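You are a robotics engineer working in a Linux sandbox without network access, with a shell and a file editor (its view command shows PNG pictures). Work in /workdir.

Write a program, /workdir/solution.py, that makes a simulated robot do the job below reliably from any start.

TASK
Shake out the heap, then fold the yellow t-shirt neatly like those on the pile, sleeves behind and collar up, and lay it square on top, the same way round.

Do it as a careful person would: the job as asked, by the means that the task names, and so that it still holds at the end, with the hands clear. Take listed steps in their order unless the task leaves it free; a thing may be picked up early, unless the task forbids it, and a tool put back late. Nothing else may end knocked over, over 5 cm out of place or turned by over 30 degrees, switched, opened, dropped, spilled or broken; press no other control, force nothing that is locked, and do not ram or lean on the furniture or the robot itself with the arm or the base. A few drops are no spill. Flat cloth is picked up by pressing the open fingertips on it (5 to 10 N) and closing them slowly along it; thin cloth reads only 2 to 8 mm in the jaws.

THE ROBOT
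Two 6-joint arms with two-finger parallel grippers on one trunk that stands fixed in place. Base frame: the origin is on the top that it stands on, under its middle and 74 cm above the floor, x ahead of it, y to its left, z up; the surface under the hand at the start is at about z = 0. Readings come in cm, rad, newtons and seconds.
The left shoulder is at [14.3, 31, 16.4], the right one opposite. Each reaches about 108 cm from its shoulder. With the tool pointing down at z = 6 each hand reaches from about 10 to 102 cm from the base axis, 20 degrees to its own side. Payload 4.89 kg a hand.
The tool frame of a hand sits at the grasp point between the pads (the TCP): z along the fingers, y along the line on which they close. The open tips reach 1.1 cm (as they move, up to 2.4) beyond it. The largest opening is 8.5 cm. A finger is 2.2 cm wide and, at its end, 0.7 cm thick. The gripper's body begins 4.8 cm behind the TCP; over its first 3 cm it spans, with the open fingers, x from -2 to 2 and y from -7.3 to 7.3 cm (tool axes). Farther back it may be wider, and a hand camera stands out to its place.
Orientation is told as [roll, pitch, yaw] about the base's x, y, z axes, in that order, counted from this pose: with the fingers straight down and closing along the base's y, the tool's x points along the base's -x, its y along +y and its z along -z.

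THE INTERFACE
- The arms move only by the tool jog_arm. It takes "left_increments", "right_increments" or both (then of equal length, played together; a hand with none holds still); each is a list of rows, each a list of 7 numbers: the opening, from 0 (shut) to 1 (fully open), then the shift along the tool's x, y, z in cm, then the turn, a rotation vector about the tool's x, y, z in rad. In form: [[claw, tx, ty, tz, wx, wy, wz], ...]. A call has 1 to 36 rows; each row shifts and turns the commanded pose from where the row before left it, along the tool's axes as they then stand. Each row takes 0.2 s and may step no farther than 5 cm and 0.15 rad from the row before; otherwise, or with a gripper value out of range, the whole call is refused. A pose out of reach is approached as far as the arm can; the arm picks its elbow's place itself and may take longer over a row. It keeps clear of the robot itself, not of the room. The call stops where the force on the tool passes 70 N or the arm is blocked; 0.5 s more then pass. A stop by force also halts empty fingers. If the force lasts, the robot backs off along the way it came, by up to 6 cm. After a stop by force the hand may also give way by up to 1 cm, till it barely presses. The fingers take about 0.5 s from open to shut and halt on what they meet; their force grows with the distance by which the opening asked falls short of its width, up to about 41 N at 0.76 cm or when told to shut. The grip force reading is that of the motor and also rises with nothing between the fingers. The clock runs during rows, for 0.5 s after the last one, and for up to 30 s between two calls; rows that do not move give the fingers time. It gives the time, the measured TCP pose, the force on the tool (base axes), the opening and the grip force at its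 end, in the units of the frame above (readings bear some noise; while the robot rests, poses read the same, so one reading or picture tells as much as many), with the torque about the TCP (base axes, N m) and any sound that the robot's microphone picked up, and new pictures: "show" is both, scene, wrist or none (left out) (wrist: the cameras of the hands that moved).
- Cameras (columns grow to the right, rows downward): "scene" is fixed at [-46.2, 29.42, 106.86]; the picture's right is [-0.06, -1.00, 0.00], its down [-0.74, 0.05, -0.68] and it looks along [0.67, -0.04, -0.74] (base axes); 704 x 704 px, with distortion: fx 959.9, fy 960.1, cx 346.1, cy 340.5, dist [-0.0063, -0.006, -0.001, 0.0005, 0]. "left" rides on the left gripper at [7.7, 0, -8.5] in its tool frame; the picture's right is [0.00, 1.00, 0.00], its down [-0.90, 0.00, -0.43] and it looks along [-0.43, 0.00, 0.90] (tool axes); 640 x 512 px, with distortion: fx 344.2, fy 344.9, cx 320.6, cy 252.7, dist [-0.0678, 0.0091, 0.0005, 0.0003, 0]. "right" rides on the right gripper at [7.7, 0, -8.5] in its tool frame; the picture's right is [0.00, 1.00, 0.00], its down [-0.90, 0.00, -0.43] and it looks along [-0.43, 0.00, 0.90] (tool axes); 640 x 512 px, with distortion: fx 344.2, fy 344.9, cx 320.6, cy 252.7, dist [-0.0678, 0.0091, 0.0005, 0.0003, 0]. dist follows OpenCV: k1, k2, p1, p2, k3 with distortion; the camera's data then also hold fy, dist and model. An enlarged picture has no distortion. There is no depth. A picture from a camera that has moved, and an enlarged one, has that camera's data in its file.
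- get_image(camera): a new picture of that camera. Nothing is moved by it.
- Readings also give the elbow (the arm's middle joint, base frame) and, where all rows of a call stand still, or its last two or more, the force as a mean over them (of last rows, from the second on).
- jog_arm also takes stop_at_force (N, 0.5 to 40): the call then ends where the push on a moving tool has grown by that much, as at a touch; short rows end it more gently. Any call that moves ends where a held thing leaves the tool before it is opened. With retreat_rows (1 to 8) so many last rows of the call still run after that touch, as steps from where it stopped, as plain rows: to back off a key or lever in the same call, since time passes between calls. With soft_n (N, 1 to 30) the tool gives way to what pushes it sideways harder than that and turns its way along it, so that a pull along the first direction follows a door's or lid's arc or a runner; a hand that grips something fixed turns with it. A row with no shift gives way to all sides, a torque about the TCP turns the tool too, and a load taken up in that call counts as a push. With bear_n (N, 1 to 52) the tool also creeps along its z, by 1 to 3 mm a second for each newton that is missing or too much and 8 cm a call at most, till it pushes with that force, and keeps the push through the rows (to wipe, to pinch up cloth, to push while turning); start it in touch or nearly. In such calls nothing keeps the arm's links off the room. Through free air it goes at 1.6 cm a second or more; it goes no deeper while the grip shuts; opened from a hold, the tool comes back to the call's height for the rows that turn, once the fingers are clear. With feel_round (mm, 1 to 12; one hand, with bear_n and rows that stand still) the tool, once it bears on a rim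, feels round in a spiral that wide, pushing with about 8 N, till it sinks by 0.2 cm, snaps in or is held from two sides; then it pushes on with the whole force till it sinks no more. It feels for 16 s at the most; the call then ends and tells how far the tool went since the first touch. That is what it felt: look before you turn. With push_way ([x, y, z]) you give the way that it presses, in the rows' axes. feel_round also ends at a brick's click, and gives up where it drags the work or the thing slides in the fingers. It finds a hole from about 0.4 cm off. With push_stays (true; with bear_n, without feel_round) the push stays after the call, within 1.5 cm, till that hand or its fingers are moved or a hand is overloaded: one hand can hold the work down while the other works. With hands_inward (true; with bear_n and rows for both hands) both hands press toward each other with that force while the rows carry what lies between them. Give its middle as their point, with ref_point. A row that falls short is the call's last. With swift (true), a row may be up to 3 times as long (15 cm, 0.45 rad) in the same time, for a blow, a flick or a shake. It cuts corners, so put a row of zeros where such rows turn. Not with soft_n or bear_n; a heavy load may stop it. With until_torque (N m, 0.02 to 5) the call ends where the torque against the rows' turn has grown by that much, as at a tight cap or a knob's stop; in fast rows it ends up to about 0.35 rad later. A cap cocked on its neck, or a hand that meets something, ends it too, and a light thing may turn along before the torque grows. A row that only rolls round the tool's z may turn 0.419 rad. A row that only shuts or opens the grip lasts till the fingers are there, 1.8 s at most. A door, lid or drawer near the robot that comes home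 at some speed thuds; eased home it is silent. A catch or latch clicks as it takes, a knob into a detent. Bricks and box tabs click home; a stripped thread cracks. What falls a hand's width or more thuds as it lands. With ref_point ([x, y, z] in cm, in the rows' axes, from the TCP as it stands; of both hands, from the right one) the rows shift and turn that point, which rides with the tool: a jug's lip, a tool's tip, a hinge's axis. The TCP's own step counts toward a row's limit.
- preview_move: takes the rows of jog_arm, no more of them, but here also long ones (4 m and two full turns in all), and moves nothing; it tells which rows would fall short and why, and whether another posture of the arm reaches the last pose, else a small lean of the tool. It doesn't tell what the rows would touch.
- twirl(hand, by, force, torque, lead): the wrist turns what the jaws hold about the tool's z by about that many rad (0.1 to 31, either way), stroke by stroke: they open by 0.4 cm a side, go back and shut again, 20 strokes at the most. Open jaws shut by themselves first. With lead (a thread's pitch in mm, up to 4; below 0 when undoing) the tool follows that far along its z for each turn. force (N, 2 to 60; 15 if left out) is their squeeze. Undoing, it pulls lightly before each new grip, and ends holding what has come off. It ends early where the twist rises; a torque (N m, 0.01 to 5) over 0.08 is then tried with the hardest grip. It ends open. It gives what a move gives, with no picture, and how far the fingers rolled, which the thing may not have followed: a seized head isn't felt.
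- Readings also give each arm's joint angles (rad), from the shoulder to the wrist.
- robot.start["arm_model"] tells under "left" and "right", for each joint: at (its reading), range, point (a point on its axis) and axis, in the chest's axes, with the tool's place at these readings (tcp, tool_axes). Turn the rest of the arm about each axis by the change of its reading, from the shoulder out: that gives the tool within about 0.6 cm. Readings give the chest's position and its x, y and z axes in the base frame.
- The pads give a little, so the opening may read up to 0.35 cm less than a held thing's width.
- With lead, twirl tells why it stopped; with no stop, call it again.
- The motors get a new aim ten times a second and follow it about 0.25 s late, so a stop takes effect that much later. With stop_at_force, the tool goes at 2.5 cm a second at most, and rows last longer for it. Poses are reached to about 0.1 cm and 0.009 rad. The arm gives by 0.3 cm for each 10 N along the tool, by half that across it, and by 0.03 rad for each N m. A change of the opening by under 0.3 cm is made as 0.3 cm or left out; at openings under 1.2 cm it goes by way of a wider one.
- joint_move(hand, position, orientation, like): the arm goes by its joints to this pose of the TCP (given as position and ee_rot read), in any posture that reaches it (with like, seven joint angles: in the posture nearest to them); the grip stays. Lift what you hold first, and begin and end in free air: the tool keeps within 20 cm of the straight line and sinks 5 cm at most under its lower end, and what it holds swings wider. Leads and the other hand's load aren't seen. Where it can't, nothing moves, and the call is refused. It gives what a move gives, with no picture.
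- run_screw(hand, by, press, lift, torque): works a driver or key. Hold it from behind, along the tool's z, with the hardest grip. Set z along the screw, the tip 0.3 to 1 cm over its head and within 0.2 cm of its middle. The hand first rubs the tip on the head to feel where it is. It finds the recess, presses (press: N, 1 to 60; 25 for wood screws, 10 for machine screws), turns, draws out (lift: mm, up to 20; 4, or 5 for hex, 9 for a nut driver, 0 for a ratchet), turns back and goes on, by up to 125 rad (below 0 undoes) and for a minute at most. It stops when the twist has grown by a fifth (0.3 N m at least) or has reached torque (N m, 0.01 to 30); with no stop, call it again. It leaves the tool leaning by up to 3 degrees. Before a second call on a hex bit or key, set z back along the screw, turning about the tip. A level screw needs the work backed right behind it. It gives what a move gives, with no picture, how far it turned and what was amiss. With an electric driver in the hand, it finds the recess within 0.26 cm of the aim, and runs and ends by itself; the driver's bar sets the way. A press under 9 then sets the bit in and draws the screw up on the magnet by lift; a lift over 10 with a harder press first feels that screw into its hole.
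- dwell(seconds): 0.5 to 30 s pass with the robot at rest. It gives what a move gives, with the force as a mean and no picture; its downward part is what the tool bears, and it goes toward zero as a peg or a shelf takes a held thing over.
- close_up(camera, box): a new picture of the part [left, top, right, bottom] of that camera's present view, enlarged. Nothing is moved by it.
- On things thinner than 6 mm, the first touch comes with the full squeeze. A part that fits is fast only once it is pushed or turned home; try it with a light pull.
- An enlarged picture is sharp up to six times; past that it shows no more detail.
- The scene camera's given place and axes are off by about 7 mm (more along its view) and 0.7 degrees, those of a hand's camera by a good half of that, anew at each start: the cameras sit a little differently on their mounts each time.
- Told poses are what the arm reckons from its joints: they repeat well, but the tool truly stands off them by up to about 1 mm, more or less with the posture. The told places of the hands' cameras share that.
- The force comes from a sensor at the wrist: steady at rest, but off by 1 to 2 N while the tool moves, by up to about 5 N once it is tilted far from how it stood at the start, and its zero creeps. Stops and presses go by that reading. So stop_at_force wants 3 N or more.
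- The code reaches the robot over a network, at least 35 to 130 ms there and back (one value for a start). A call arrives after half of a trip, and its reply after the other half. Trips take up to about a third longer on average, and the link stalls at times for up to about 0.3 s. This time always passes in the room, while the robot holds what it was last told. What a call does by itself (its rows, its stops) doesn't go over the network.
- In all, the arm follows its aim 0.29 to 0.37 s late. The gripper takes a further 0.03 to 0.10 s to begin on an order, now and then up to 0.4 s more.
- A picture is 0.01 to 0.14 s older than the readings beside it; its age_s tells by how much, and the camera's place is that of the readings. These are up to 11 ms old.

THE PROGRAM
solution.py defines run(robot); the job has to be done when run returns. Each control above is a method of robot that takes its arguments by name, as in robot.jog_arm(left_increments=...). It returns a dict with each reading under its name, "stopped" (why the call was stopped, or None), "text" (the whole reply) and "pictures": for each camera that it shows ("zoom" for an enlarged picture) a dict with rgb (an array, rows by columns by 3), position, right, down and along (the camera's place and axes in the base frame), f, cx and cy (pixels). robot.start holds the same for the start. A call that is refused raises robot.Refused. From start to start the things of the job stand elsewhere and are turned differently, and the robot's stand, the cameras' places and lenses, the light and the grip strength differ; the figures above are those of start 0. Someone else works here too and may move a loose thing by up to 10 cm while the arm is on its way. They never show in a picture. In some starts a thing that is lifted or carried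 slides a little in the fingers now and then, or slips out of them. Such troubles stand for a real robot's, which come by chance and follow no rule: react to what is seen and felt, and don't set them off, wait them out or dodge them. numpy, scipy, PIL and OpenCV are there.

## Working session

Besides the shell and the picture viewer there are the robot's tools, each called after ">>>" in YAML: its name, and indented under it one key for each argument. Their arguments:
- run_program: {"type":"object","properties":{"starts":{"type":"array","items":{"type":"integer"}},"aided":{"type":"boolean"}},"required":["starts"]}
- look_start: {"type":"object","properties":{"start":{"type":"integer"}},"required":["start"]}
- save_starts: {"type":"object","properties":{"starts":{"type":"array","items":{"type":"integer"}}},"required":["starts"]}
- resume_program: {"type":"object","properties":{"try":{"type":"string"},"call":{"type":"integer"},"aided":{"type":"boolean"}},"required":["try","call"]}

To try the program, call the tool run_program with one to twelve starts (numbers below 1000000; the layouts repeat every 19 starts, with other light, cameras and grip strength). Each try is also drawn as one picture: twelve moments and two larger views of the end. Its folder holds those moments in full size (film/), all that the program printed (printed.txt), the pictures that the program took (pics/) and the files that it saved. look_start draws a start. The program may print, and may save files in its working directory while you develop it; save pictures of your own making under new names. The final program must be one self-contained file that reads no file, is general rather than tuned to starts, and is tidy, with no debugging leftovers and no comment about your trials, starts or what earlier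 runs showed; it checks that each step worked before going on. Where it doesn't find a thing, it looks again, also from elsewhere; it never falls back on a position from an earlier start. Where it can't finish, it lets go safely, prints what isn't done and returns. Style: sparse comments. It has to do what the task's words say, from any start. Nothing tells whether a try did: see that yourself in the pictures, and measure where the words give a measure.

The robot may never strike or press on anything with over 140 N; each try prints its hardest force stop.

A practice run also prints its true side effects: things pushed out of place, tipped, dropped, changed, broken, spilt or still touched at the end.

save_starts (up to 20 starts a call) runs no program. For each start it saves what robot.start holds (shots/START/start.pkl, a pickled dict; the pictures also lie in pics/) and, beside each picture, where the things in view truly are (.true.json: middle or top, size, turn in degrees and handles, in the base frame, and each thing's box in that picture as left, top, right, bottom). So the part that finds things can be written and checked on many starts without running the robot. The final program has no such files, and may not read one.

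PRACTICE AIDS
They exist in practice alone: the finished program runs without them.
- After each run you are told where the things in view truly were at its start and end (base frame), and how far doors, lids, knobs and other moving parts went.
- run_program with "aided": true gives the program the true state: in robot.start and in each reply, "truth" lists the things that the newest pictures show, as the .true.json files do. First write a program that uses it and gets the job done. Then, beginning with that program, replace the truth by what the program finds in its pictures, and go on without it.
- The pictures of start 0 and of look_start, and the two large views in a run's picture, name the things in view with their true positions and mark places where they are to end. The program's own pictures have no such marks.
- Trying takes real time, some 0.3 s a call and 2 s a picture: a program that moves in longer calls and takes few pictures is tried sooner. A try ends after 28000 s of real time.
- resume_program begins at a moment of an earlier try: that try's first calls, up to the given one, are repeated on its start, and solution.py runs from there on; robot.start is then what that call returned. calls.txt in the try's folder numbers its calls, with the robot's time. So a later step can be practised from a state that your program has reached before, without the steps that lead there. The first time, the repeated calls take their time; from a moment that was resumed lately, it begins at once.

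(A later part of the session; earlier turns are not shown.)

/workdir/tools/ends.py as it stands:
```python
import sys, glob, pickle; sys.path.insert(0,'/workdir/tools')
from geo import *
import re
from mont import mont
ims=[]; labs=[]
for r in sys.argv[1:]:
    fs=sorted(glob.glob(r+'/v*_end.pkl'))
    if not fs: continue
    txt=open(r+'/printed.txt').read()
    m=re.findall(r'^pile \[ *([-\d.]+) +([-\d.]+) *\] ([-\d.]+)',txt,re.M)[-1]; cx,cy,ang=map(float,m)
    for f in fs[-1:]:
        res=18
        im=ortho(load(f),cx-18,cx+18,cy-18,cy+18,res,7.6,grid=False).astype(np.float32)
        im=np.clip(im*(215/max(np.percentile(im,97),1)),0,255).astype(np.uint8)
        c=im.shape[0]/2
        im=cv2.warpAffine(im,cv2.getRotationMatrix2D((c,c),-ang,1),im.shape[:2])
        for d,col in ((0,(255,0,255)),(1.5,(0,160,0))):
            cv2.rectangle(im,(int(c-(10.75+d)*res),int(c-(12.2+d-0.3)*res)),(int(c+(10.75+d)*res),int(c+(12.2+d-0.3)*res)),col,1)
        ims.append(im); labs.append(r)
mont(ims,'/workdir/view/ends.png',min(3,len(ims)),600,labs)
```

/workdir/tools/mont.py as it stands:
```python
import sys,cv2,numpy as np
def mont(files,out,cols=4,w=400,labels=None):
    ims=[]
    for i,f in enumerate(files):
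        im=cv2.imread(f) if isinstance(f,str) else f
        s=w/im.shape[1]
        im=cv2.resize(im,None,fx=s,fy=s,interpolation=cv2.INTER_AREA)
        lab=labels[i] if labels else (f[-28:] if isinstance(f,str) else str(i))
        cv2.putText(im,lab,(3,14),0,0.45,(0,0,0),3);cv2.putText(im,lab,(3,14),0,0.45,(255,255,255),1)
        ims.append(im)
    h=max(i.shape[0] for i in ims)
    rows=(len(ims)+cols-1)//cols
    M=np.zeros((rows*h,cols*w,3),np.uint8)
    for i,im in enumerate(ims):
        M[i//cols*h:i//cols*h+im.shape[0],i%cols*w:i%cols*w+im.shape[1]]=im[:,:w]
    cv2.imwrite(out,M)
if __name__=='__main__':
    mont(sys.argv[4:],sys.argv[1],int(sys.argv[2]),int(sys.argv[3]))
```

View /workdir/view/ends.png

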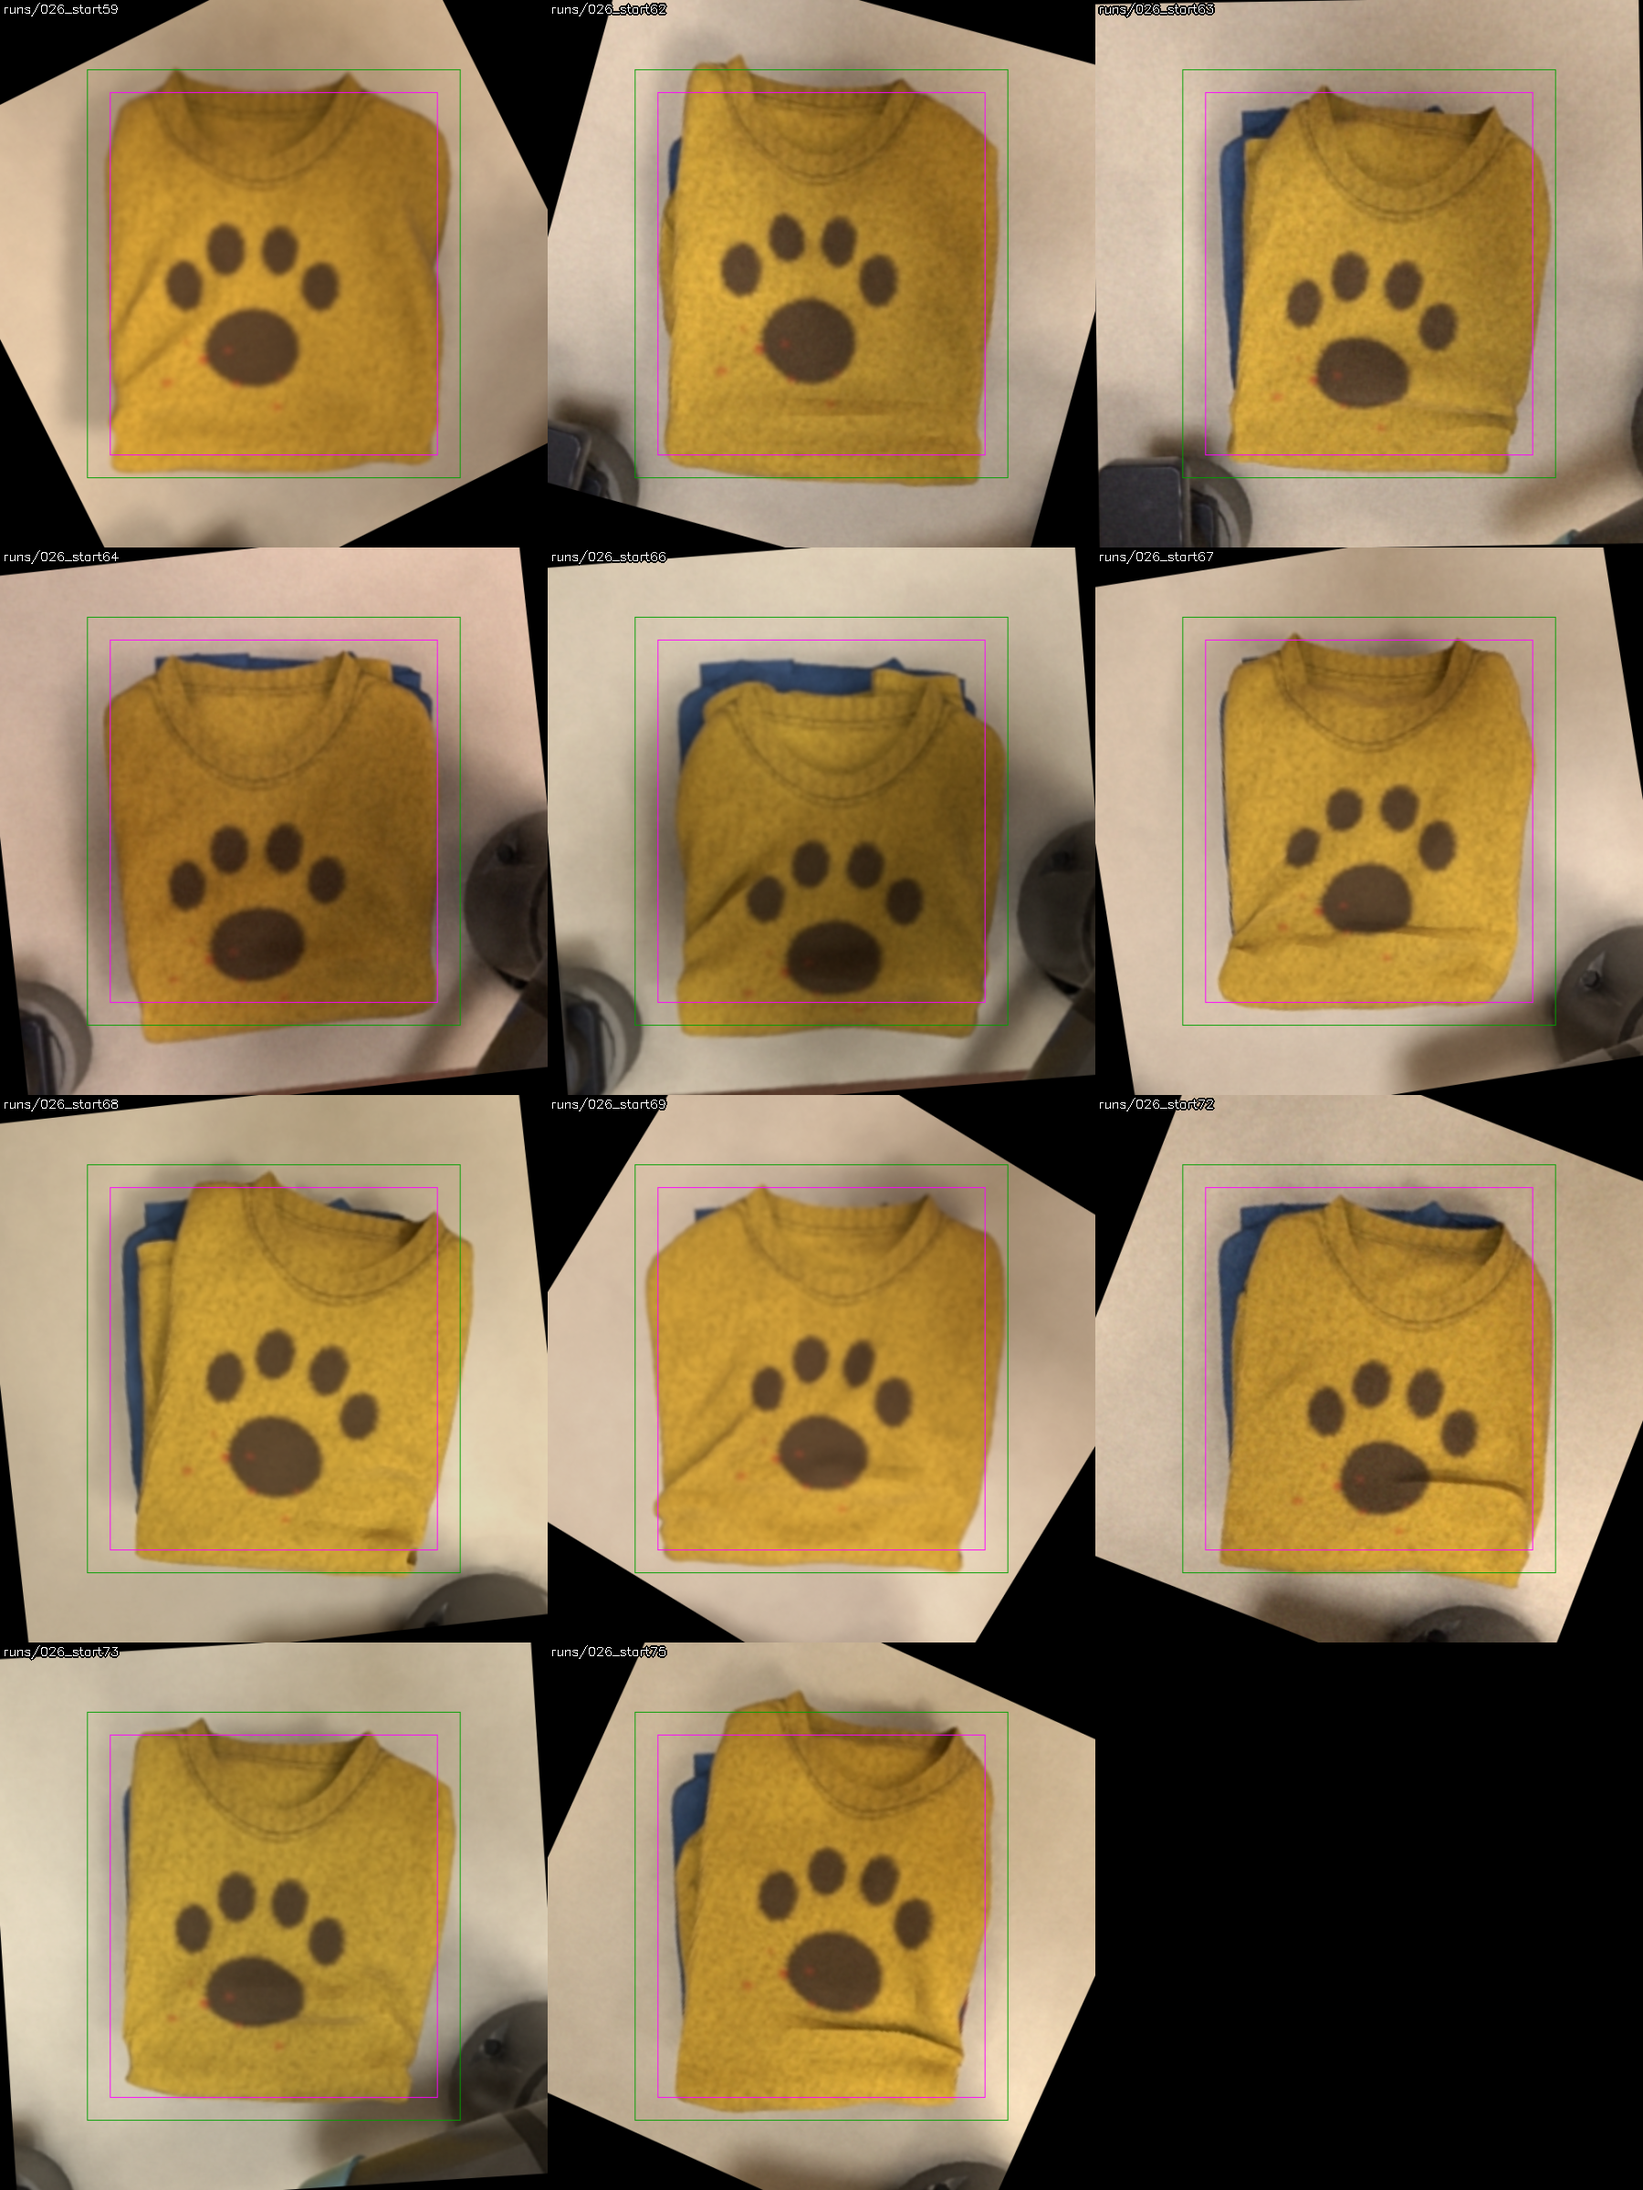

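```bash
cd /workdir && for d in runs/026_*; do echo "== $d"; awk '/packet a/{f=1} f' $d/printed.txt | grep -v "choose\|^left_\|^right_\|^left $\|^right\|^rig\|^left$" | cut -c1-230 | head -14; done | head -150
```

```text
== runs/026_start57
== runs/026_start59
    packet a [ 0.7 23.6] b [-11.6  10. ] nose [np.float64(23.0), np.float64(23.3)] hem 45.7 station 44.0
  v10_pile area 442
    truth H [[21.9, 23.9, 7.4], [23.7, 18.6, 4.7]] S [[21.4, 21.2, 1.6], [26.8, 25.1, 0.5]] N [12.9, 23.9, 0.2] open 0.29 top 7.4
pile [ 22.6 -14.1] -26.6 [23.7 21.4  6.2]
    place [array([  -7.,  -16., -116.]), array([ 0.,  0., 63.])]
[2027|160] pinched l[33.0, 29.3, 3.4] F[0.7, 0.2, 8.7] w0.76 r[32.6, 14.9, 3.2] F[1.1, -0.3, 9.2] w0.8
    truth H [[35.4, -17.6, 6.5], [34.5, -24.9, 6.6]] S [[35.4, -22.2, 13.1], [38.4, -20.5, 17.9]] N [37.1, -21.3, 3.7] open 0.1 top 28.8 box [[29.1, -30.1, 9.5], [32.8, -31.4, 21.1], [42.4, -12.4, 25.9], [34.3, -11.0, 8.1]]
[2187|170] carried l[17.6, -3.4, 11.7] F[1.1, -0.3, 0.5] w0.68 r[10.8, -16.7, 11.6] F[0.8, 0.3, -0.2] w0.72
  v11_end area 515
    truth H [[30.6, -15.5, 7.9], [28.1, -22.5, 7.1]] S [[24.6, -17.0, 6.9], [21.1, -12.3, 8.6]] N [33.7, -19.0, 6.3] open 0.3 top 10.0 box [[7.5, -18.0, 8.9], [26.8, -28.0, 7.2], [37.0, -10.2, 6.8], [16.0, 0.4, 9.2]]
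    edges off (rear, right / front, left) [[-0.9, -0.5], [0.8, 0.1]] fill 0.92
The yellow shirt lies folded on the pile.
== runs/026_start62
    packet a [ 0.6 23.7] b [-10.2   9.3] nose [np.float64(22.3), np.float64(23.8)] hem 45.0 station 43.3
  v10_pile area 432
    truth H [[23.7, 24.7, 7.2], [20.8, 17.0, 5.5]] S [[21.7, 18.8, 2.0], [24.2, 29.0, 1.0]] N [11.5, 23.8, 0.2] open 0.26 top 7.9
pile [ 20.1 -14.1] 15.3 [23.6 21.   7.5]
    place [array([ 10., -15., -76.]), array([ 16.,   7., 106.])]
[2209|181] pinched l[31.5, 28.5, 3.6] F[1.8, -1.4, 7.4] w0.55 r[32.6, 14.0, 3.1] F[2.1, -0.2, 8.1] w0.68
    truth H [[30.6, -3.5, 6.5], [35.4, -15.1, 8.7]] S [[35.8, -14.0, 14.5], [34.2, -2.4, 17.5]] N [36.8, -7.1, 4.7] open 0.09 top 30.4 box [[27.4, -4.2, 8.5], [31.9, -19.5, 10.2], [38.7, -19.2, 8.4], [34.8, 0.1, 9.2]]
[2319|190] carried l[8.7, -9.6, 12.9] F[1.0, 0.0, 0.6] w0.53 r[13.5, -23.6, 13.0] F[-0.2, -0.7, 0.6] w0.64
  v11_end area 490
    truth H [[27.2, -5.4, 6.4], [27.1, -18.6, 7.5]] S [[22.8, -18.4, 7.6], [20.7, -7.3, 9.3]] N [32.4, -10.3, 6.0] open 0.29 top 10.7 box [[6.9, -7.7, 8.1], [10.6, -26.4, 9.5], [31.0, -22.9, 7.6], [31.4, -2.8, 8.0]]
    edges off (rear, right / front, left) [[-1.4, -0.4], [1.4, -0.5]] fill 0.88
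The yellow shirt lies folded on the pile.
== runs/026_start63
    packet a [ 0.4 22.4] b [-9.2  8.8] nose [np.float64(22.3), np.float64(22.3)] hem 45.9 station 44.2
  v10_pile area 431
    truth H [[21.3, 19.9, 6.9], [22.5, 19.3, 6.2]] S [[21.9, 15.5, 1.7], [21.0, 26.0, 1.4]] N [12.1, 21.6, 0.2] open 0.24 top 7.2
pile [ 19.5 -15.1] -0.9 [23.5 21.   6.3]
    place [array([  4., -18., -91.]), array([17.,  6., 90.])]
[2070|178] pinched l[31.6, 27.0, 3.2] F[2.4, 1.7, 7.4] w0.75 r[30.6, 12.6, 3.1] F[0.5, -1.2, 9.1] w0.75
    truth H [[33.0, -12.9, 6.3], [34.2, -17.5, 6.6]] S [[33.8, -21.1, 15.3], [35.2, -10.6, 14.4]] N [36.4, -15.9, 5.2] open 0.08 top 28.9 box [[29.5, -22.4, 7.0], [35.2, -24.4, 18.3], [36.4, -6.1, 21.7], [30.2, -6.8, 7.4]]
[2219|188] carried l[10.2, -7.2, 11.7] F[0.5, 0.0, 0.0] w0.71 r[10.7, -22.0, 11.8] F[-1.4, 1.3, 0.5] w0.71
  v11_end area 430
    truth H [[28.3, -13.8, 7.6], [27.5, -19.6, 7.7]] S [[19.1, -22.0, 7.2], [21.0, -10.9, 7.3]] N [29.8, -17.3, 6.7] open 0.26 top 10.4 box [[5.9, -23.1, 8.7], [26.6, -25.9, 7.1], [27.9, -6.7, 7.4], [7.5, -5.0, 8.4]]
    edges off (rear, right / front, left) [[-1.0, -1.0], [-0.1, -1.6]] fill 0.87
The yellow shirt lies folded on the pile.
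== runs/026_start64
    packet a [ 0.8 22. ] b [-9.7  9.2] nose [np.float64(21.4), np.float64(21.9)] hem 45.9 station 44.2
  v10_pile area 442
    truth H [[23.1, 20.5, 5.5], [22.5, 18.7, 5.0]] S [[27.3, 16.7, 0.5], [21.8, 24.2, 1.0]] N [12.3, 18.6, 0.2] open 0.24 top 6.4
pile [ 14.6 -21.1] -6.2 [23.8 21.4  5.9]
    place [array([-26., -24., -91.]), array([-34.,   8.,  61.])]
[2063|160] pinched l[30.3, 24.1, 3.2] F[1.9, -2.6, 9.3] w0.69 r[30.0, 9.8, 3.1] F[0.6, -0.2, 9.5] w0.87
    truth H [[28.5, -19.4, 5.7], [29.8, -26.7, 4.4]] S [[32.4, -23.4, 20.2], [30.6, -15.7, 14.6]] N [31.6, -22.4, 5.5] open 0.08 top 29.3 box [[25.5, -13.7, 7.6], [27.9, -32.3, 10.2], [31.1, -31.6, 22.8], [32.1, -13.2, 22.0]]
[2233|169] carried l[7.1, -12.2, 11.0] F[0.2, -4.1, -0.3] w0.63 r[3.3, -26.6, 11.0] F[0.6, 0.6, 2.0] w0.81
  v11_end area 476
    truth H [[23.6, -17.9, 7.2], [25.2, -26.4, 7.3]] S [[11.2, -21.2, 9.1], [16.2, -13.4, 7.7]] N [24.9, -20.9, 7.5] open 0.27 top 9.7 box [[1.9, -29.5, 8.5], [24.6, -29.5, 7.5], [23.8, -11.1, 8.2], [1.6, -10.9, 7.6]]
    edges off (rear, right / front, left) [[-2.4, 0.1], [-1.3, 0.2]] fill 0.89
The yellow shirt lies folded on the pile.
== runs/026_start66
    packet a [ 0.8 21.4] b [-9.2 10.2] nose [np.float64(20.8), np.float64(21.4)] hem 46.3 station 44.6
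  v10_pile area 434
    truth H [[22.3, 20.9, 5.2], [21.4, 18.6, 5.3]] S [[26.6, 19.0, 0.8], [28.2, 20.0, 1.1]] N [13.1, 18.7, 0.2] open 0.24 top 6.4
pile [ 14.3 -20.1] -4.4 [23.6 21.2  6.1]
    place [array([-27., -24., -89.]), array([-5., 17., 85.])]
[1882|152] pinched l[30.0, 26.8, 3.4] F[1.7, -1.5, 9.0] w0.67 r[31.1, 12.4, 3.3] F[3.5, 2.4, 10.5] w0.76
    truth H [[28.9, -18.0, 4.8], [28.3, -24.2, 4.6]] S [[31.6, -22.4, 20.0], [31.3, -21.0, 22.1]] N [29.5, -22.5, 7.0] open 0.08 top 29.1 box [[26.2, -32.3, 11.3], [29.9, -31.3, 21.8], [31.2, -11.6, 25.5], [26.6, -13.4, 12.4]]
[2059|162] carried l[6.6, -10.9, 11.2] F[-0.1, -2.2, 0.6] w0.63 r[4.3, -25.6, 11.4] F[0.6, 1.5, 1.4] w0.71
  v11_end area 443
    truth H [[24.2, -16.8, 7.5], [24.4, -24.3, 8.1]] S [[12.0, -19.8, 8.2], [8.3, -19.9, 7.8]] N [22.7, -21.8, 8.1] open 0.26 top 10.3 box [[0.0, -28.5, 7.9], [23.4, -29.8, 6.6], [23.1, -12.9, 7.1], [1.7, -9.9, 8.1]]
    edges off (rear, right / front, left) [[-2.0, -1.2], [-2.1, -1.3]] fill 0.89
The yellow shirt lies folded on the pile.
== runs/026_start67
    packet a [ 0.4 22.9] b [-7.6  9.3] nose [np.float64(22.7), np.float64(22.3)] hem 45.3 station 43.6
  v12_pile area 445
    truth H [[23.8, 20.1, 5.9], [24.6, 18.0, 5.6]] S [[20.4, 13.8, 2.3], [20.7, 21.9, 1.3]] N [11.9, 18.1, 0.2] open 0.24 top 6.9
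pile [ 24.7 -22.5] -8.9 [23.8 21.4  5.5]
    place [array([  13.,  -33., -103.]), array([ 7., 17., 82.])]
[2566|211] pinched l[32.1, 25.4, 3.5] F[1.0, 1.6, 9.1] w0.62 r[31.3, 11.0, 3.0] F[2.5, -0.4, 8.4] w0.86
    truth H [[39.5, -22.1, 6.2], [37.1, -29.0, 5.3]] S [[38.2, -30.8, 11.4], [40.5, -21.1, 12.1]] N [42.4, -25.7, 3.1] open 0.08 top 28.1 box [[31.8, -30.7, 6.5], [40.3, -34.9, 11.2], [42.6, -17.0, 19.2], [36.9, -16.4, 7.2]]
[2658|221] carried l[16.4, -12.1, 10.4] F[1.4, 0.1, 2.1] w0.62 r[14.7, -27.0, 10.9] F[-0.3, 0.4, 0.9] w0.51
  tight travel 0.6 (0.6, 'left', 'wall', 'el', 0)
  v13_end area 445
    truth H [[33.5, -21.3, 7.9], [31.8, -28.8, 7.3]] S [[27.2, -30.1, 8.5], [28.3, -19.4, 8.0]] N [35.8, -25.2, 6.4] open 0.25 top 10.9 box [[12.4, -28.9, 8.7], [34.2, -33.3, 8.2], [36.3, -16.1, 7.7], [15.3, -11.8, 8.8]]
    edges off (rear, right / front, left) [[-0.4, 0.1], [-0.1, -1.0]] fill 0.91
The yellow shirt lies folded on the pile.
== runs/026_start68
    packet a [ 0.4 22.5] b [-9.4  7.7] nose [np.float64(22.1), np.float64(22.4)] hem 46.4 station 44.7
  v11_pile area 451
    truth H [[23.4, 18.5, 6.6], [20.2, 14.8, 5.7]] S [[20.7, 16.0, 1.5], [21.5, 24.0, 1.9]] N [13.0, 18.7, 0.2] open 0.23 top 7.2
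pile [ 30.3 -27.7] -6.3 [24.1 21.5  5.9]
    place [array([  5., -17., -97.]), array([32., 15., 88.])]
[2375|194] pinched l[31.1, 26.2, 3.5] F[1.3, -1.9, 9.1] w0.64 r[31.6, 11.8, 3.0] F[1.4, 0.6, 8.8] w0.77
    truth H [[43.9, -26.6, 5.5], [44.9, -35.5, 5.8]] S [[45.2, -34.2, 13.1], [46.0, -23.8, 9.8]] N [47.2, -33.0, 4.1] open 0.08 top 28.8 box [[39.9, -36.6, 7.7], [45.1, -40.4, 7.5], [49.9, -23.3, 8.5], [43.3, -20.5, 6.7]]
[2504|204] carried l[21.4, -19.4, 11.3] F[0.7, -0.7, 0.3] w0.61 r[21.1, -34.0, 11.0] F[-1.3, -1.4, -0.6] w0.72
  v12_end area 474
    truth H [[39.9, -27.5, 6.4], [37.4, -36.2, 7.4]] S [[31.4, -34.0, 7.3], [36.3, -23.8, 7.3]] N [40.7, -34.0, 6.4] open 0.27 top 10.7 box [[17.1, -34.9, 8.8], [37.5, -41.6, 7.7], [43.6, -24.0, 6.5], [20.0, -17.9, 8.7]]
    edges off (rear, right / front, left) [[-1.4, -2.0], [0.3, -1.8]] fill 0.85
The yellow shirt lies folded on the pile.
== runs/026_start69
    packet a [ 0.6 23.6] b [-9.6 11.5] nose [np.float64(23.2), np.float64(22.9)] hem 46.0 station 44.3
  v12_pile area 447
    truth H [[22.4, 20.1, 5.6], [22.7, 18.5, 6.5]] S [[27.0, 17.7, 0.5], [23.5, 22.8, 1.8]] N [12.6, 19.1, 0.2] open 0.28 top 6.6
pile [ 29.6 -22.7] 31.4 [23.9 21.4  4.8]
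    place [array([-25., -25., -53.]), array([ 16.,   9., 123.])]
[2400|204] pinched l[32.7, 26.1, 3.6] F[1.8, -0.8, 7.6] w0.65 r[32.1, 11.8, 3.1] F[2.4, -0.5, 8.8] w0.75
    truth H [[38.6, -10.9, 6.2], [45.0, -20.4, 4.8]] S [[45.2, -14.8, 17.4], [40.4, -13.5, 11.2]] N [45.1, -15.5, 2.8] open 0.1 top 28.0 box [[33.8, -8.0, 6.9], [43.3, -24.7, 7.4], [49.5, -24.1, 10.7], [39.1, -4.7, 18.8]]
[2515|214] carried l[17.7, -19.5, 10.1] F[1.9, 1.5, 5.9] w0.61 r[25.2, -32.6, 10.3] F[0.7, 1.1, 1.1] w0.68
  v13_end area 522
    truth H [[32.9, -13.8, 7.3], [40.4, -23.5, 7.0]] S [[28.5, -24.7, 7.6], [30.9, -19.4, 6.7]] N [40.1, -17.8, 6.4] open 0.3 top 9.8 box [[13.8, -19.8, 7.6], [23.1, -36.8, 9.0], [43.7, -27.7, 6.5], [30.7, -9.0, 7.3]]
    edges off (rear, right / front, left) [[-1.4, -1.4], [-0.3, 0.9]] fill 0.88
The yellow shirt lies folded on the pile.
== runs/026_start72
    packet a [ 0.6 22.5] b [-10.    9.4] nose [np.float64(22.2), np.float64(22.4)] hem 46.0 station 44.3
  v10_pile area 445
    truth H [[21.3, 17.3, 5.5], [23.1, 15.9, 5.5]] S [[24.3, 17.7, 1.0], [24.9, 24.4, 0.9]] N [12.5, 19.0, 0.2] open 0.26 top 6.2
pile [ 27.5 -25.6] 21.2 [23.9 21.3  5.5]
    place [array([-20., -29., -63.]), array([ 48.,  14., 118.])]
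[2107|174] pinched l[31.6, 24.0, 3.2] F[2.3, 1.1, 7.7] w0.71 r[31.0, 9.8, 3.2] F[3.3, 0.6, 9.3] w0.71
    truth H [[38.4, -18.1, 6.0], [42.8, -24.9, 5.3]] S [[41.9, -20.2, 16.4], [39.2, -12.7, 16.3]] N [42.7, -21.0, 4.2] open 0.09 top 28.3 box [[32.8, -15.3, 7.5], [39.5, -29.6, 7.5], [46.5, -29.3, 25.2], [40.1, -10.7, 21.4]]
[2253|184] carried l[16.4, -21.2, 10.6] F[1.0, -0.1, 0.1] w0.69 r[22.8, -34.6, 10.3] F[1.5, 1.0, -0.1] w0.69
  v11_end area 463
    truth H [[33.6, -20.0, 6.8], [35.7, -28.7, 8.3]] S [[26.0, -27.7, 7.7], [24.1, -19.5, 7.9]] N [37.8, -24.9, 6.4] open 0.28 top 10.5 box [[12.2, -20.9, 8.2], [17.8, -39.5, 8.8], [40.0, -30.5, 6.8], [34.8, -16.3, 6.8]]
    edges off (rear, right / front, left) [[-2.2, -1.2], [-1.0, -1.1]] fill 0.86
The yellow shirt lies folded on the pile.
== runs/026_start73
    packet a [ 0.3 23.3] b [-9.9  9.1] nose [np.float64(22.3), np.float64(23.3)] hem 46.6 station 44.9
  v10_pile area 442
    truth H [[20.2, 16.4, 6.4], [22.3, 17.7, 5.3]] S [[24.3, 13.3, 1.1], [20.3, 24.3, 1.0]] N [11.6, 18.2, 0.2] open 0.25 top 6.7
pile [ 21.9 -21.7] -3.6 [23.8 21.3  5.6]
    place [array([  9., -34., -96.]), array([41., 32., 99.])]
[1974|167] pinched l[30.7, 24.4, 3.1] F[2.1, -0.5, 9.8] w0.86 r[31.9, 10.0, 3.0] F[2.4, -1.2, 9.4] w0.82
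    truth H [[36.7, -19.7, 4.8], [35.6, -26.0, 5.0]] S [[37.0, -27.1, 16.0], [37.8, -14.3, 12.2]] N [40.1, -21.1, 3.8] open 0.08 top 28.2 box [[31.1, -30.5, 6.5], [37.5, -32.2, 10.8], [39.8, -11.9, 6.2], [33.1, -14.6, 9.8]]
[2118|176] carried l[12.7, -12.9, 10.7] F[-1.2, 0.2, -0.5] w0.82 r[13.4, -27.4, 10.4] F[0.9, 2.3, 0.6] w0.82
  tight 0.8 (0.8, 'arms', 'heel-box', 3)
  v11_end area 468
    truth H [[31.9, -20.8, 7.0], [30.4, -28.5, 6.6]] S [[20.5, -27.1, 7.8], [26.2, -14.8, 7.8]] N [33.1, -23.0, 6.3] open 0.27 top 10.4 box [[9.1, -29.5, 9.2], [28.9, -33.5, 9.1], [34.1, -13.8, 7.5], [11.6, -11.4, 8.6]]
    edges off (rear, right / front, left) [[-0.2, -1.1], [0.4, -1.0]] fill 0.89
The yellow shirt lies folded on the pile.
== runs/026_start75
    packet a [ 0.5 24.1] b [-8.1  9.1] nose [np.float64(24.1), np.float64(23.9)] hem 44.5 station 42.8
  v11_pile area 439
    truth H [[23.3, 20.7, 6.4], [22.6, 19.2, 6.7]] S [[23.5, 11.2, 2.4], [24.5, 23.2, 1.0]] N [11.3, 17.8, 0.2] open 0.25 top 7.4
pile [ 25.5 -21. ] 24.3 [23.7 21.2  6.1]
    place [array([-22., -28., -60.]), array([ 15.,  10., 116.])]
[2443|206] pinched l[33.6, 25.0, 3.2] F[2.3, 0.3, 8.5] w0.68 r[32.8, 10.7, 3.1] F[2.4, 0.9, 9.1] w0.84
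    truth H [[36.2, -10.7, 7.5], [38.8, -19.2, 6.8]] S [[41.1, -22.6, 16.2], [37.4, -9.7, 14.4]] N [41.8, -16.3, 1.7] open 0.08 top 28.5 box [[31.7, -10.3, 10.7], [36.6, -23.5, 8.7], [44.3, -22.0, 21.1], [37.7, -6.2, 19.5]]
[2536|215] carried l[14.1, -16.7, 11.3] F[1.3, -0.7, -0.6] w0.56 r[20.2, -30.6, 11.6] F[-0.4, 2.1, 0.1] w0.8
  v12_end area 464
    truth H [[29.0, -12.3, 7.1], [34.3, -23.1, 7.6]] S [[28.9, -29.5, 7.7], [25.1, -15.2, 8.4]] N [39.0, -18.9, 5.1] open 0.28 top 11.1 box [[11.2, -17.5, 8.9], [18.7, -33.4, 9.2], [41.5, -24.2, 5.4], [35.4, -10.0, 7.1]]
    edges off (rear, right / front, left) [[-0.7, -0.3], [2.4, -1.2]] fill 0.86
The yellow shirt lies folded on the pile.
```

```bash
cd /workdir && fs=""; for s in 59 63 67 68 72 75; do fs="$fs $(ls runs/026_start$s/pics/*_left.png | tail -1)"; done; python tools/mont.py view/hang.png 3 640 $fs; cat src/x0.py; tail -25 runs/026_start75/calls.txt | cut -c1-150
```

```text
def setup(robot, folder, pile_file="v01_pile.pkl", z=5.7):
    job = Job(robot); H = job.hands
    pic = pickle.load(open(f"/workdir/runs/{folder}/{pile_file}", "rb"))
    H.walls = pic["walls"]
    H.pile = Pile(Plan(pic, z, H.walls).coloured())
    job.lane = float(np.clip(job.pile_edge(21, 29) + 29.5, 18.5, max(18.5, min(26, H.walls[1] - 35.5))))
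    for h in HANDS:
        if H.width(h) < 1.0: H.claw[h] = 0
    print("lane", job.lane, "pile", H.pile.frame.origin)
    return job, H

def snap(H, cam, tag, box=None):
    COUNT[0] += 1
    p = H.picture(cam, box); name = f"v{COUNT[0]:02d}_{tag}"
    cv2.imwrite(name + ".png", p["rgb"][..., ::-1]); pickle.dump(p, open(name + ".pkl", "wb"))
69 170.6 s jog_arm
70 172.6 s jog_arm
71 172.6 s get_image
72 175.1 s jog_arm
73 176.5 s jog_arm
74 184.4 s jog_arm
75 188.0 s jog_arm
76 189.9 s jog_arm
77 191.9 s jog_arm
78 192.2 s get_image
79 194.1 s jog_arm
80 194.1 s get_image
81 196.6 s jog_arm
82 198.0 s jog_arm
83 205.9 s jog_arm
84 208.5 s jog_arm
85 211.7 s jog_arm
86 211.8 s get_image
87 214.9 s jog_arm
88 217.1 s jog_arm
89 218.7 s jog_arm
90 220.5 s jog_arm
91 222.1 s jog_arm
92 224.2 s jog_arm
93 224.3 s get_image
```

View /workdir/view/hang.png

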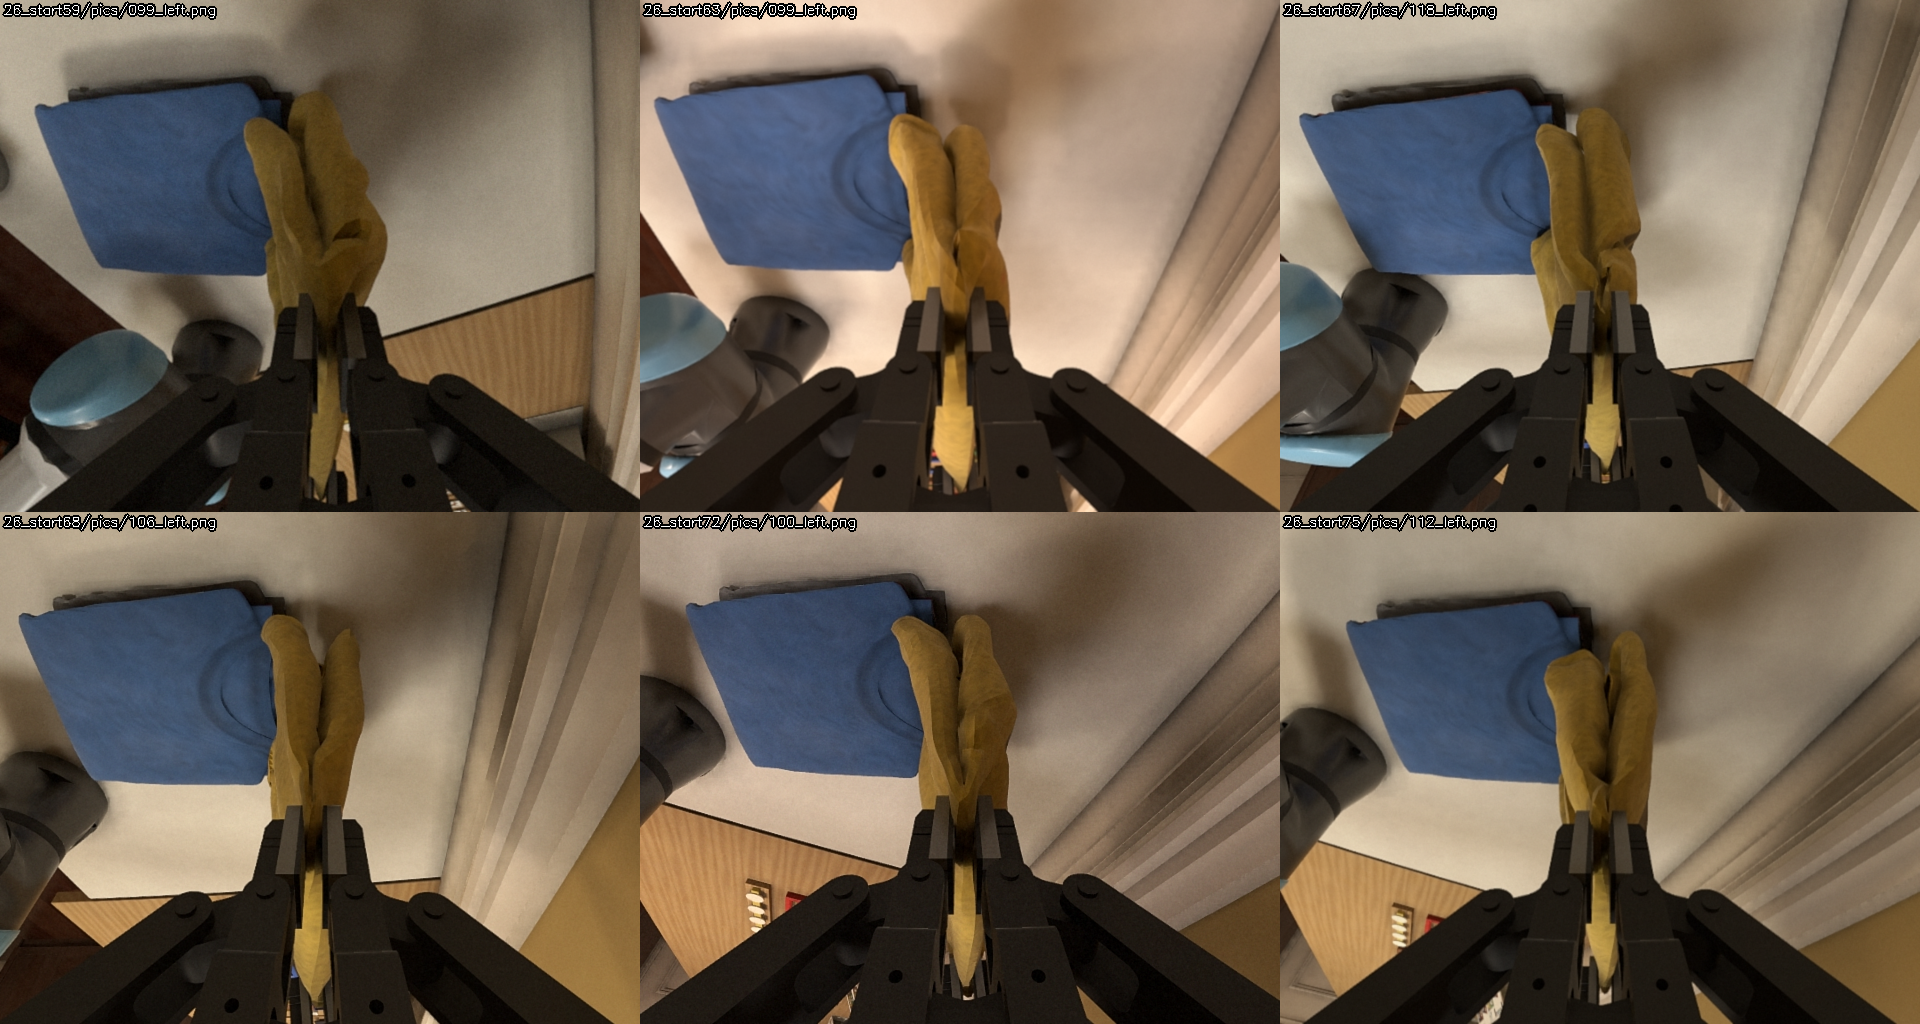

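```bash
cd /workdir && grep -n "def stack" -A22 runs/025_start38/solution.py | cut -c1-220; cat > tools/skew.py <<'E'
import sys,re,numpy as np
for r in sys.argv[1:]:
    t=open(r+'/printed.txt').read()
    i=t.rfind('packet a')
    if i<0 or 'edges off' not in t[i:]: continue
    t=t[i:]
    num=lambda s:[float(x) for x in re.findall(r'-?\d+\.?\d*',s.replace('float64',''))]
    pk=num(t.split('\n')[0])
    px,py,ang=num(re.search(r'^pile (.*)',t,re.M).group(1))[:3]
    ax=np.array([np.cos(np.radians(ang)),np.sin(np.radians(ang))]); M=np.array([ax,[-ax[1],ax[0]]])
    loc=lambda p:M@(np.array(p[:2])-(px,py))
    pin=re.findall(r'pinched l\[(.*?)\] F.*? w([\d.]+) r\[(.*?)\] F.*? w([\d.]+)',t)[-1]
    tr=[num(x) for x in re.findall(r'truth H (.*?) open',t)]
    mid=(pk[2]+pk[3])/2
    out=[]
    for x in tr[1:]:
        N=loc(x[12:15]); Hm=(loc(x[0:3])+loc(x[3:6]))/2
        out.append("N %.1f,%.1f z%.1f H %.1f,%.1f"%(N[0],N[1],x[14],Hm[0],Hm[1]))
    print(r[-11:],"nose",pk[4:6],"mid %.1f"%mid,"w",pin[1],pin[3],"z",num(pin[0])[2],num(pin[2])[2],"|"," | ".join(out), re.search(r'left\) (.*)',t).group(1))
E
python tools/skew.py runs/02[56]_*; python tools/ends.py runs/025_*
```

```text
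1238:    def stack(self, packet, frame, half=7.2):
1239-        """Lifts the packet by its fold and drapes it backwards over the pile, which turns its front up."""
1240-        H = self.hands
1241-        self.find_pile()
1242-        pile = H.pile
1243-        a, b = frame.local(packet.points).T
1244-        middle = np.percentile(b, [2, 98]).mean()
1245-        fold = {s: np.percentile(a[np.abs(b - middle - s * half) < 1.5], 99) for s in (1, -1)}
1246-        grips = {h: Grip(frame.place((fold[s] - 1, middle + s * half)), tipped(tool(heading(frame.axis) - 90 * s, 12), -frame.axis, 8), -frame.axis, 1.5, 2.5) for h, s in SIDE.items()}
1247-        front, rear = pile.length / 2, 2.1 - pile.length / 2
1248-        steps = ((front + 6, 24, 0), (front + 3.5, 20.5, 0.2), (front - 4.5, 17.5, 0.5), (-1.5, 12, 0.85), (rear + 3, 7, 1), (rear, 3.2, 1))
1249-        options = {}
1250-        for h, s in SIDE.items():
1251-            b = s * half + 0.7 * middle
1252-            upright, options[h] = tool(heading(pile.frame.axis) - 90 * s, 12), []
1253-            for twist, (lean, way) in product((0, -20, 20), [(0, 0), *product((18, 35, 50), range(-180, 180, 20))]):
1254-                R = tipped(tool(heading(pile.frame.axis) - 90 * s + twist), direction(way), lean)
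1255-                poses = [tips(at(pile.frame.place((a, b)), pile.top + z), turned(upright, R, u)) for a, z, u in steps]
1256-                poses += [tips(at(pile.frame.place((rear + a, b)), pile.top + z), R, 0.3) for a, z in ((0, 3.2), (-1, 7.5), (1.5, 14))]
1257-                options[h].append((abs(twist) / 25 + lean / 30, poses, None))
1258-        ways = self.plan(options)[0]
1259-        print("    place", [euler(ways[h][-1][1]) for h in HANDS])  #dbg
1260-        self.pinch(grips, 4.6, 9)
025_start39 nose [24.7, 24.2] mid 0.3 w 0.8 0.72 z 3.2 3.4 | N 16.8,-2.0 z1.6 H 13.0,-0.6 | N 14.0,-1.2 z4.7 H 5.1,-1.3 [[-1.0, 0.0], [1.8, -0.7]] fill 0.89
025_start41 nose [23.6, 23.2] mid 1.0 w 0.68 0.84 z 3.4 3.3 | N 19.1,0.7 z3.7 H 13.9,-0.6 | N 11.9,2.8 z6.4 H 7.7,-0.4 [[-2.1, 1.3], [0.6, 0.3]] fill 0.88
025_start42 nose [24.0, 23.8] mid 0.4 w 0.68 0.48 z 3.4 3.4 | N 17.5,-0.3 z1.8 H 13.7,1.4 | N 13.0,0.1 z4.0 H 7.3,0.5 [[-0.1, -0.8], [1.6, 1.1]] fill 0.87
025_start43 nose [22.1, 24.2] mid 0.2 w 0.73 0.67 z 3.6 3.4 | N 16.7,0.7 z3.6 H 13.8,0.7 | N 11.5,-0.7 z6.4 H 8.1,-0.0 [[-1.4, 0.0], [0.3, -0.3]] fill 0.88
025_start45 nose [25.0, 24.5] mid 0.0 w 0.64 0.53 z 3.3 3.4 | N 16.9,0.2 z1.4 H 13.6,-0.0 | N 13.9,1.4 z5.0 H 7.1,0.1 [[-1.5, 1.3], [2.5, 1.3]] fill 0.86
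025_start46 nose [23.2, 23.0] mid 0.5 w 0.67 0.8 z 3.3 3.3 | N 17.4,-0.8 z2.9 H 13.3,-0.3 | N 13.1,-1.9 z5.8 H 7.0,-0.9 [[-1.3, -0.2], [1.6, -0.4]] fill 0.87
025_start48 nose [24.6, 25.1] mid 0.8 w 0.41 0.67 z 3.5 3.4 | N 17.0,-1.6 z1.0 H 13.1,-1.3 | N 13.7,-1.3 z4.3 H 7.4,-1.9 [[-0.6, -1.2], [2.2, 0.9]] fill 0.88
025_start51 nose [22.6, 23.2] mid 0.1 w 0.48 0.64 z 3.6 3.4 | N 18.6,-1.0 z1.7 H 12.4,-1.6 | N 13.5,-1.6 z5.7 H 7.8,-4.1 [[-0.6, -1.0], [2.9, -1.5]] fill 0.87
025_start55 nose [22.5, 22.5] mid -0.6 w 0.8 0.64 z 3.4 3.4 | N 17.9,-1.7 z3.3 H 13.5,-0.0 | N 13.2,-1.1 z5.6 H 9.4,0.4 [[-0.8, -1.2], [1.1, -0.1]] fill 0.91
026_start59 nose [23.0, 23.3] mid -0.8 w 0.76 0.8 z 3.4 3.2 | N 16.2,0.1 z3.7 H 14.2,-0.9 | N 12.1,0.6 z6.3 H 8.2,-1.4 [[-0.9, -0.5], [0.8, 0.1]] fill 0.92
026_start62 nose [22.3, 23.8] mid -0.4 w 0.55 0.68 z 3.6 3.1 | N 18.0,2.3 z4.7 H 13.7,1.2 | N 12.9,0.4 z6.0 H 7.4,0.2 [[-1.4, -0.4], [1.4, -0.5]] fill 0.88
026_start63 nose [22.3, 22.3] mid -0.2 w 0.75 0.75 z 3.2 3.1 | N 16.9,-0.5 z5.2 H 14.1,0.1 | N 10.3,-2.0 z6.7 H 8.4,-1.5 [[-1.0, -1.0], [-0.1, -1.6]] fill 0.87
026_start64 nose [21.4, 21.9] mid -0.2 w 0.69 0.87 z 3.2 3.1 | N 17.0,0.5 z5.5 H 14.7,-0.4 | N 10.2,1.3 z7.5 H 9.9,0.0 [[-2.4, 0.1], [-1.3, 0.2]] fill 0.89
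026_start66 nose [20.8, 21.4] mid 0.5 w 0.67 0.76 z 3.4 3.3 | N 15.3,-1.2 z7.0 H 14.3,0.1 | N 8.5,-1.1 z8.1 H 10.0,0.3 [[-2.0, -1.2], [-2.1, -1.3]] fill 0.89
026_start67 nose [22.7, 22.3] mid 0.9 w 0.62 0.86 z 3.5 3.0 | N 18.0,-0.4 z3.1 H 13.9,-0.9 | N 11.4,-1.0 z6.4 H 8.2,-1.3 [[-0.4, 0.1], [-0.1, -1.0]] fill 0.91
026_start68 nose [22.1, 22.4] mid -0.9 w 0.64 0.77 z 3.5 3.0 | N 17.4,-3.4 z4.1 H 14.4,-1.8 | N 11.0,-5.1 z6.4 H 8.8,-3.2 [[-1.4, -2.0], [0.3, -1.8]] fill 0.85
026_start69 nose [23.2, 22.9] mid 1.0 w 0.65 0.75 z 3.6 3.1 | N 17.0,-1.9 z2.8 H 14.1,-0.3 | N 11.5,-1.3 z6.4 H 8.1,-0.2 [[-1.4, -1.4], [-0.3, 0.9]] fill 0.88
026_start72 nose [22.2, 22.4] mid -0.3 w 0.71 0.71 z 3.2 3.2 | N 15.8,-1.2 z4.2 H 13.7,-0.9 | N 9.9,-3.1 z6.4 H 7.1,-1.4 [[-2.2, -1.2], [-1.0, -1.1]] fill 0.86
026_start73 nose [22.3, 23.3] mid -0.4 w 0.86 0.82 z 3.1 3.0 | N 18.1,1.7 z3.8 H 14.3,-0.3 | N 11.3,-0.6 z6.3 H 9.4,-2.4 [[-0.2, -1.1], [0.4, -1.0]] fill 0.89
026_start75 nose [24.1, 23.9] mid 0.5 w 0.68 0.84 z 3.2 3.1 | N 16.8,-2.4 z1.7 H 13.4,0.6 | N 13.2,-3.6 z5.1 H 7.0,0.5 [[-0.7, -0.3], [2.4, -1.2]] fill 0.86
```

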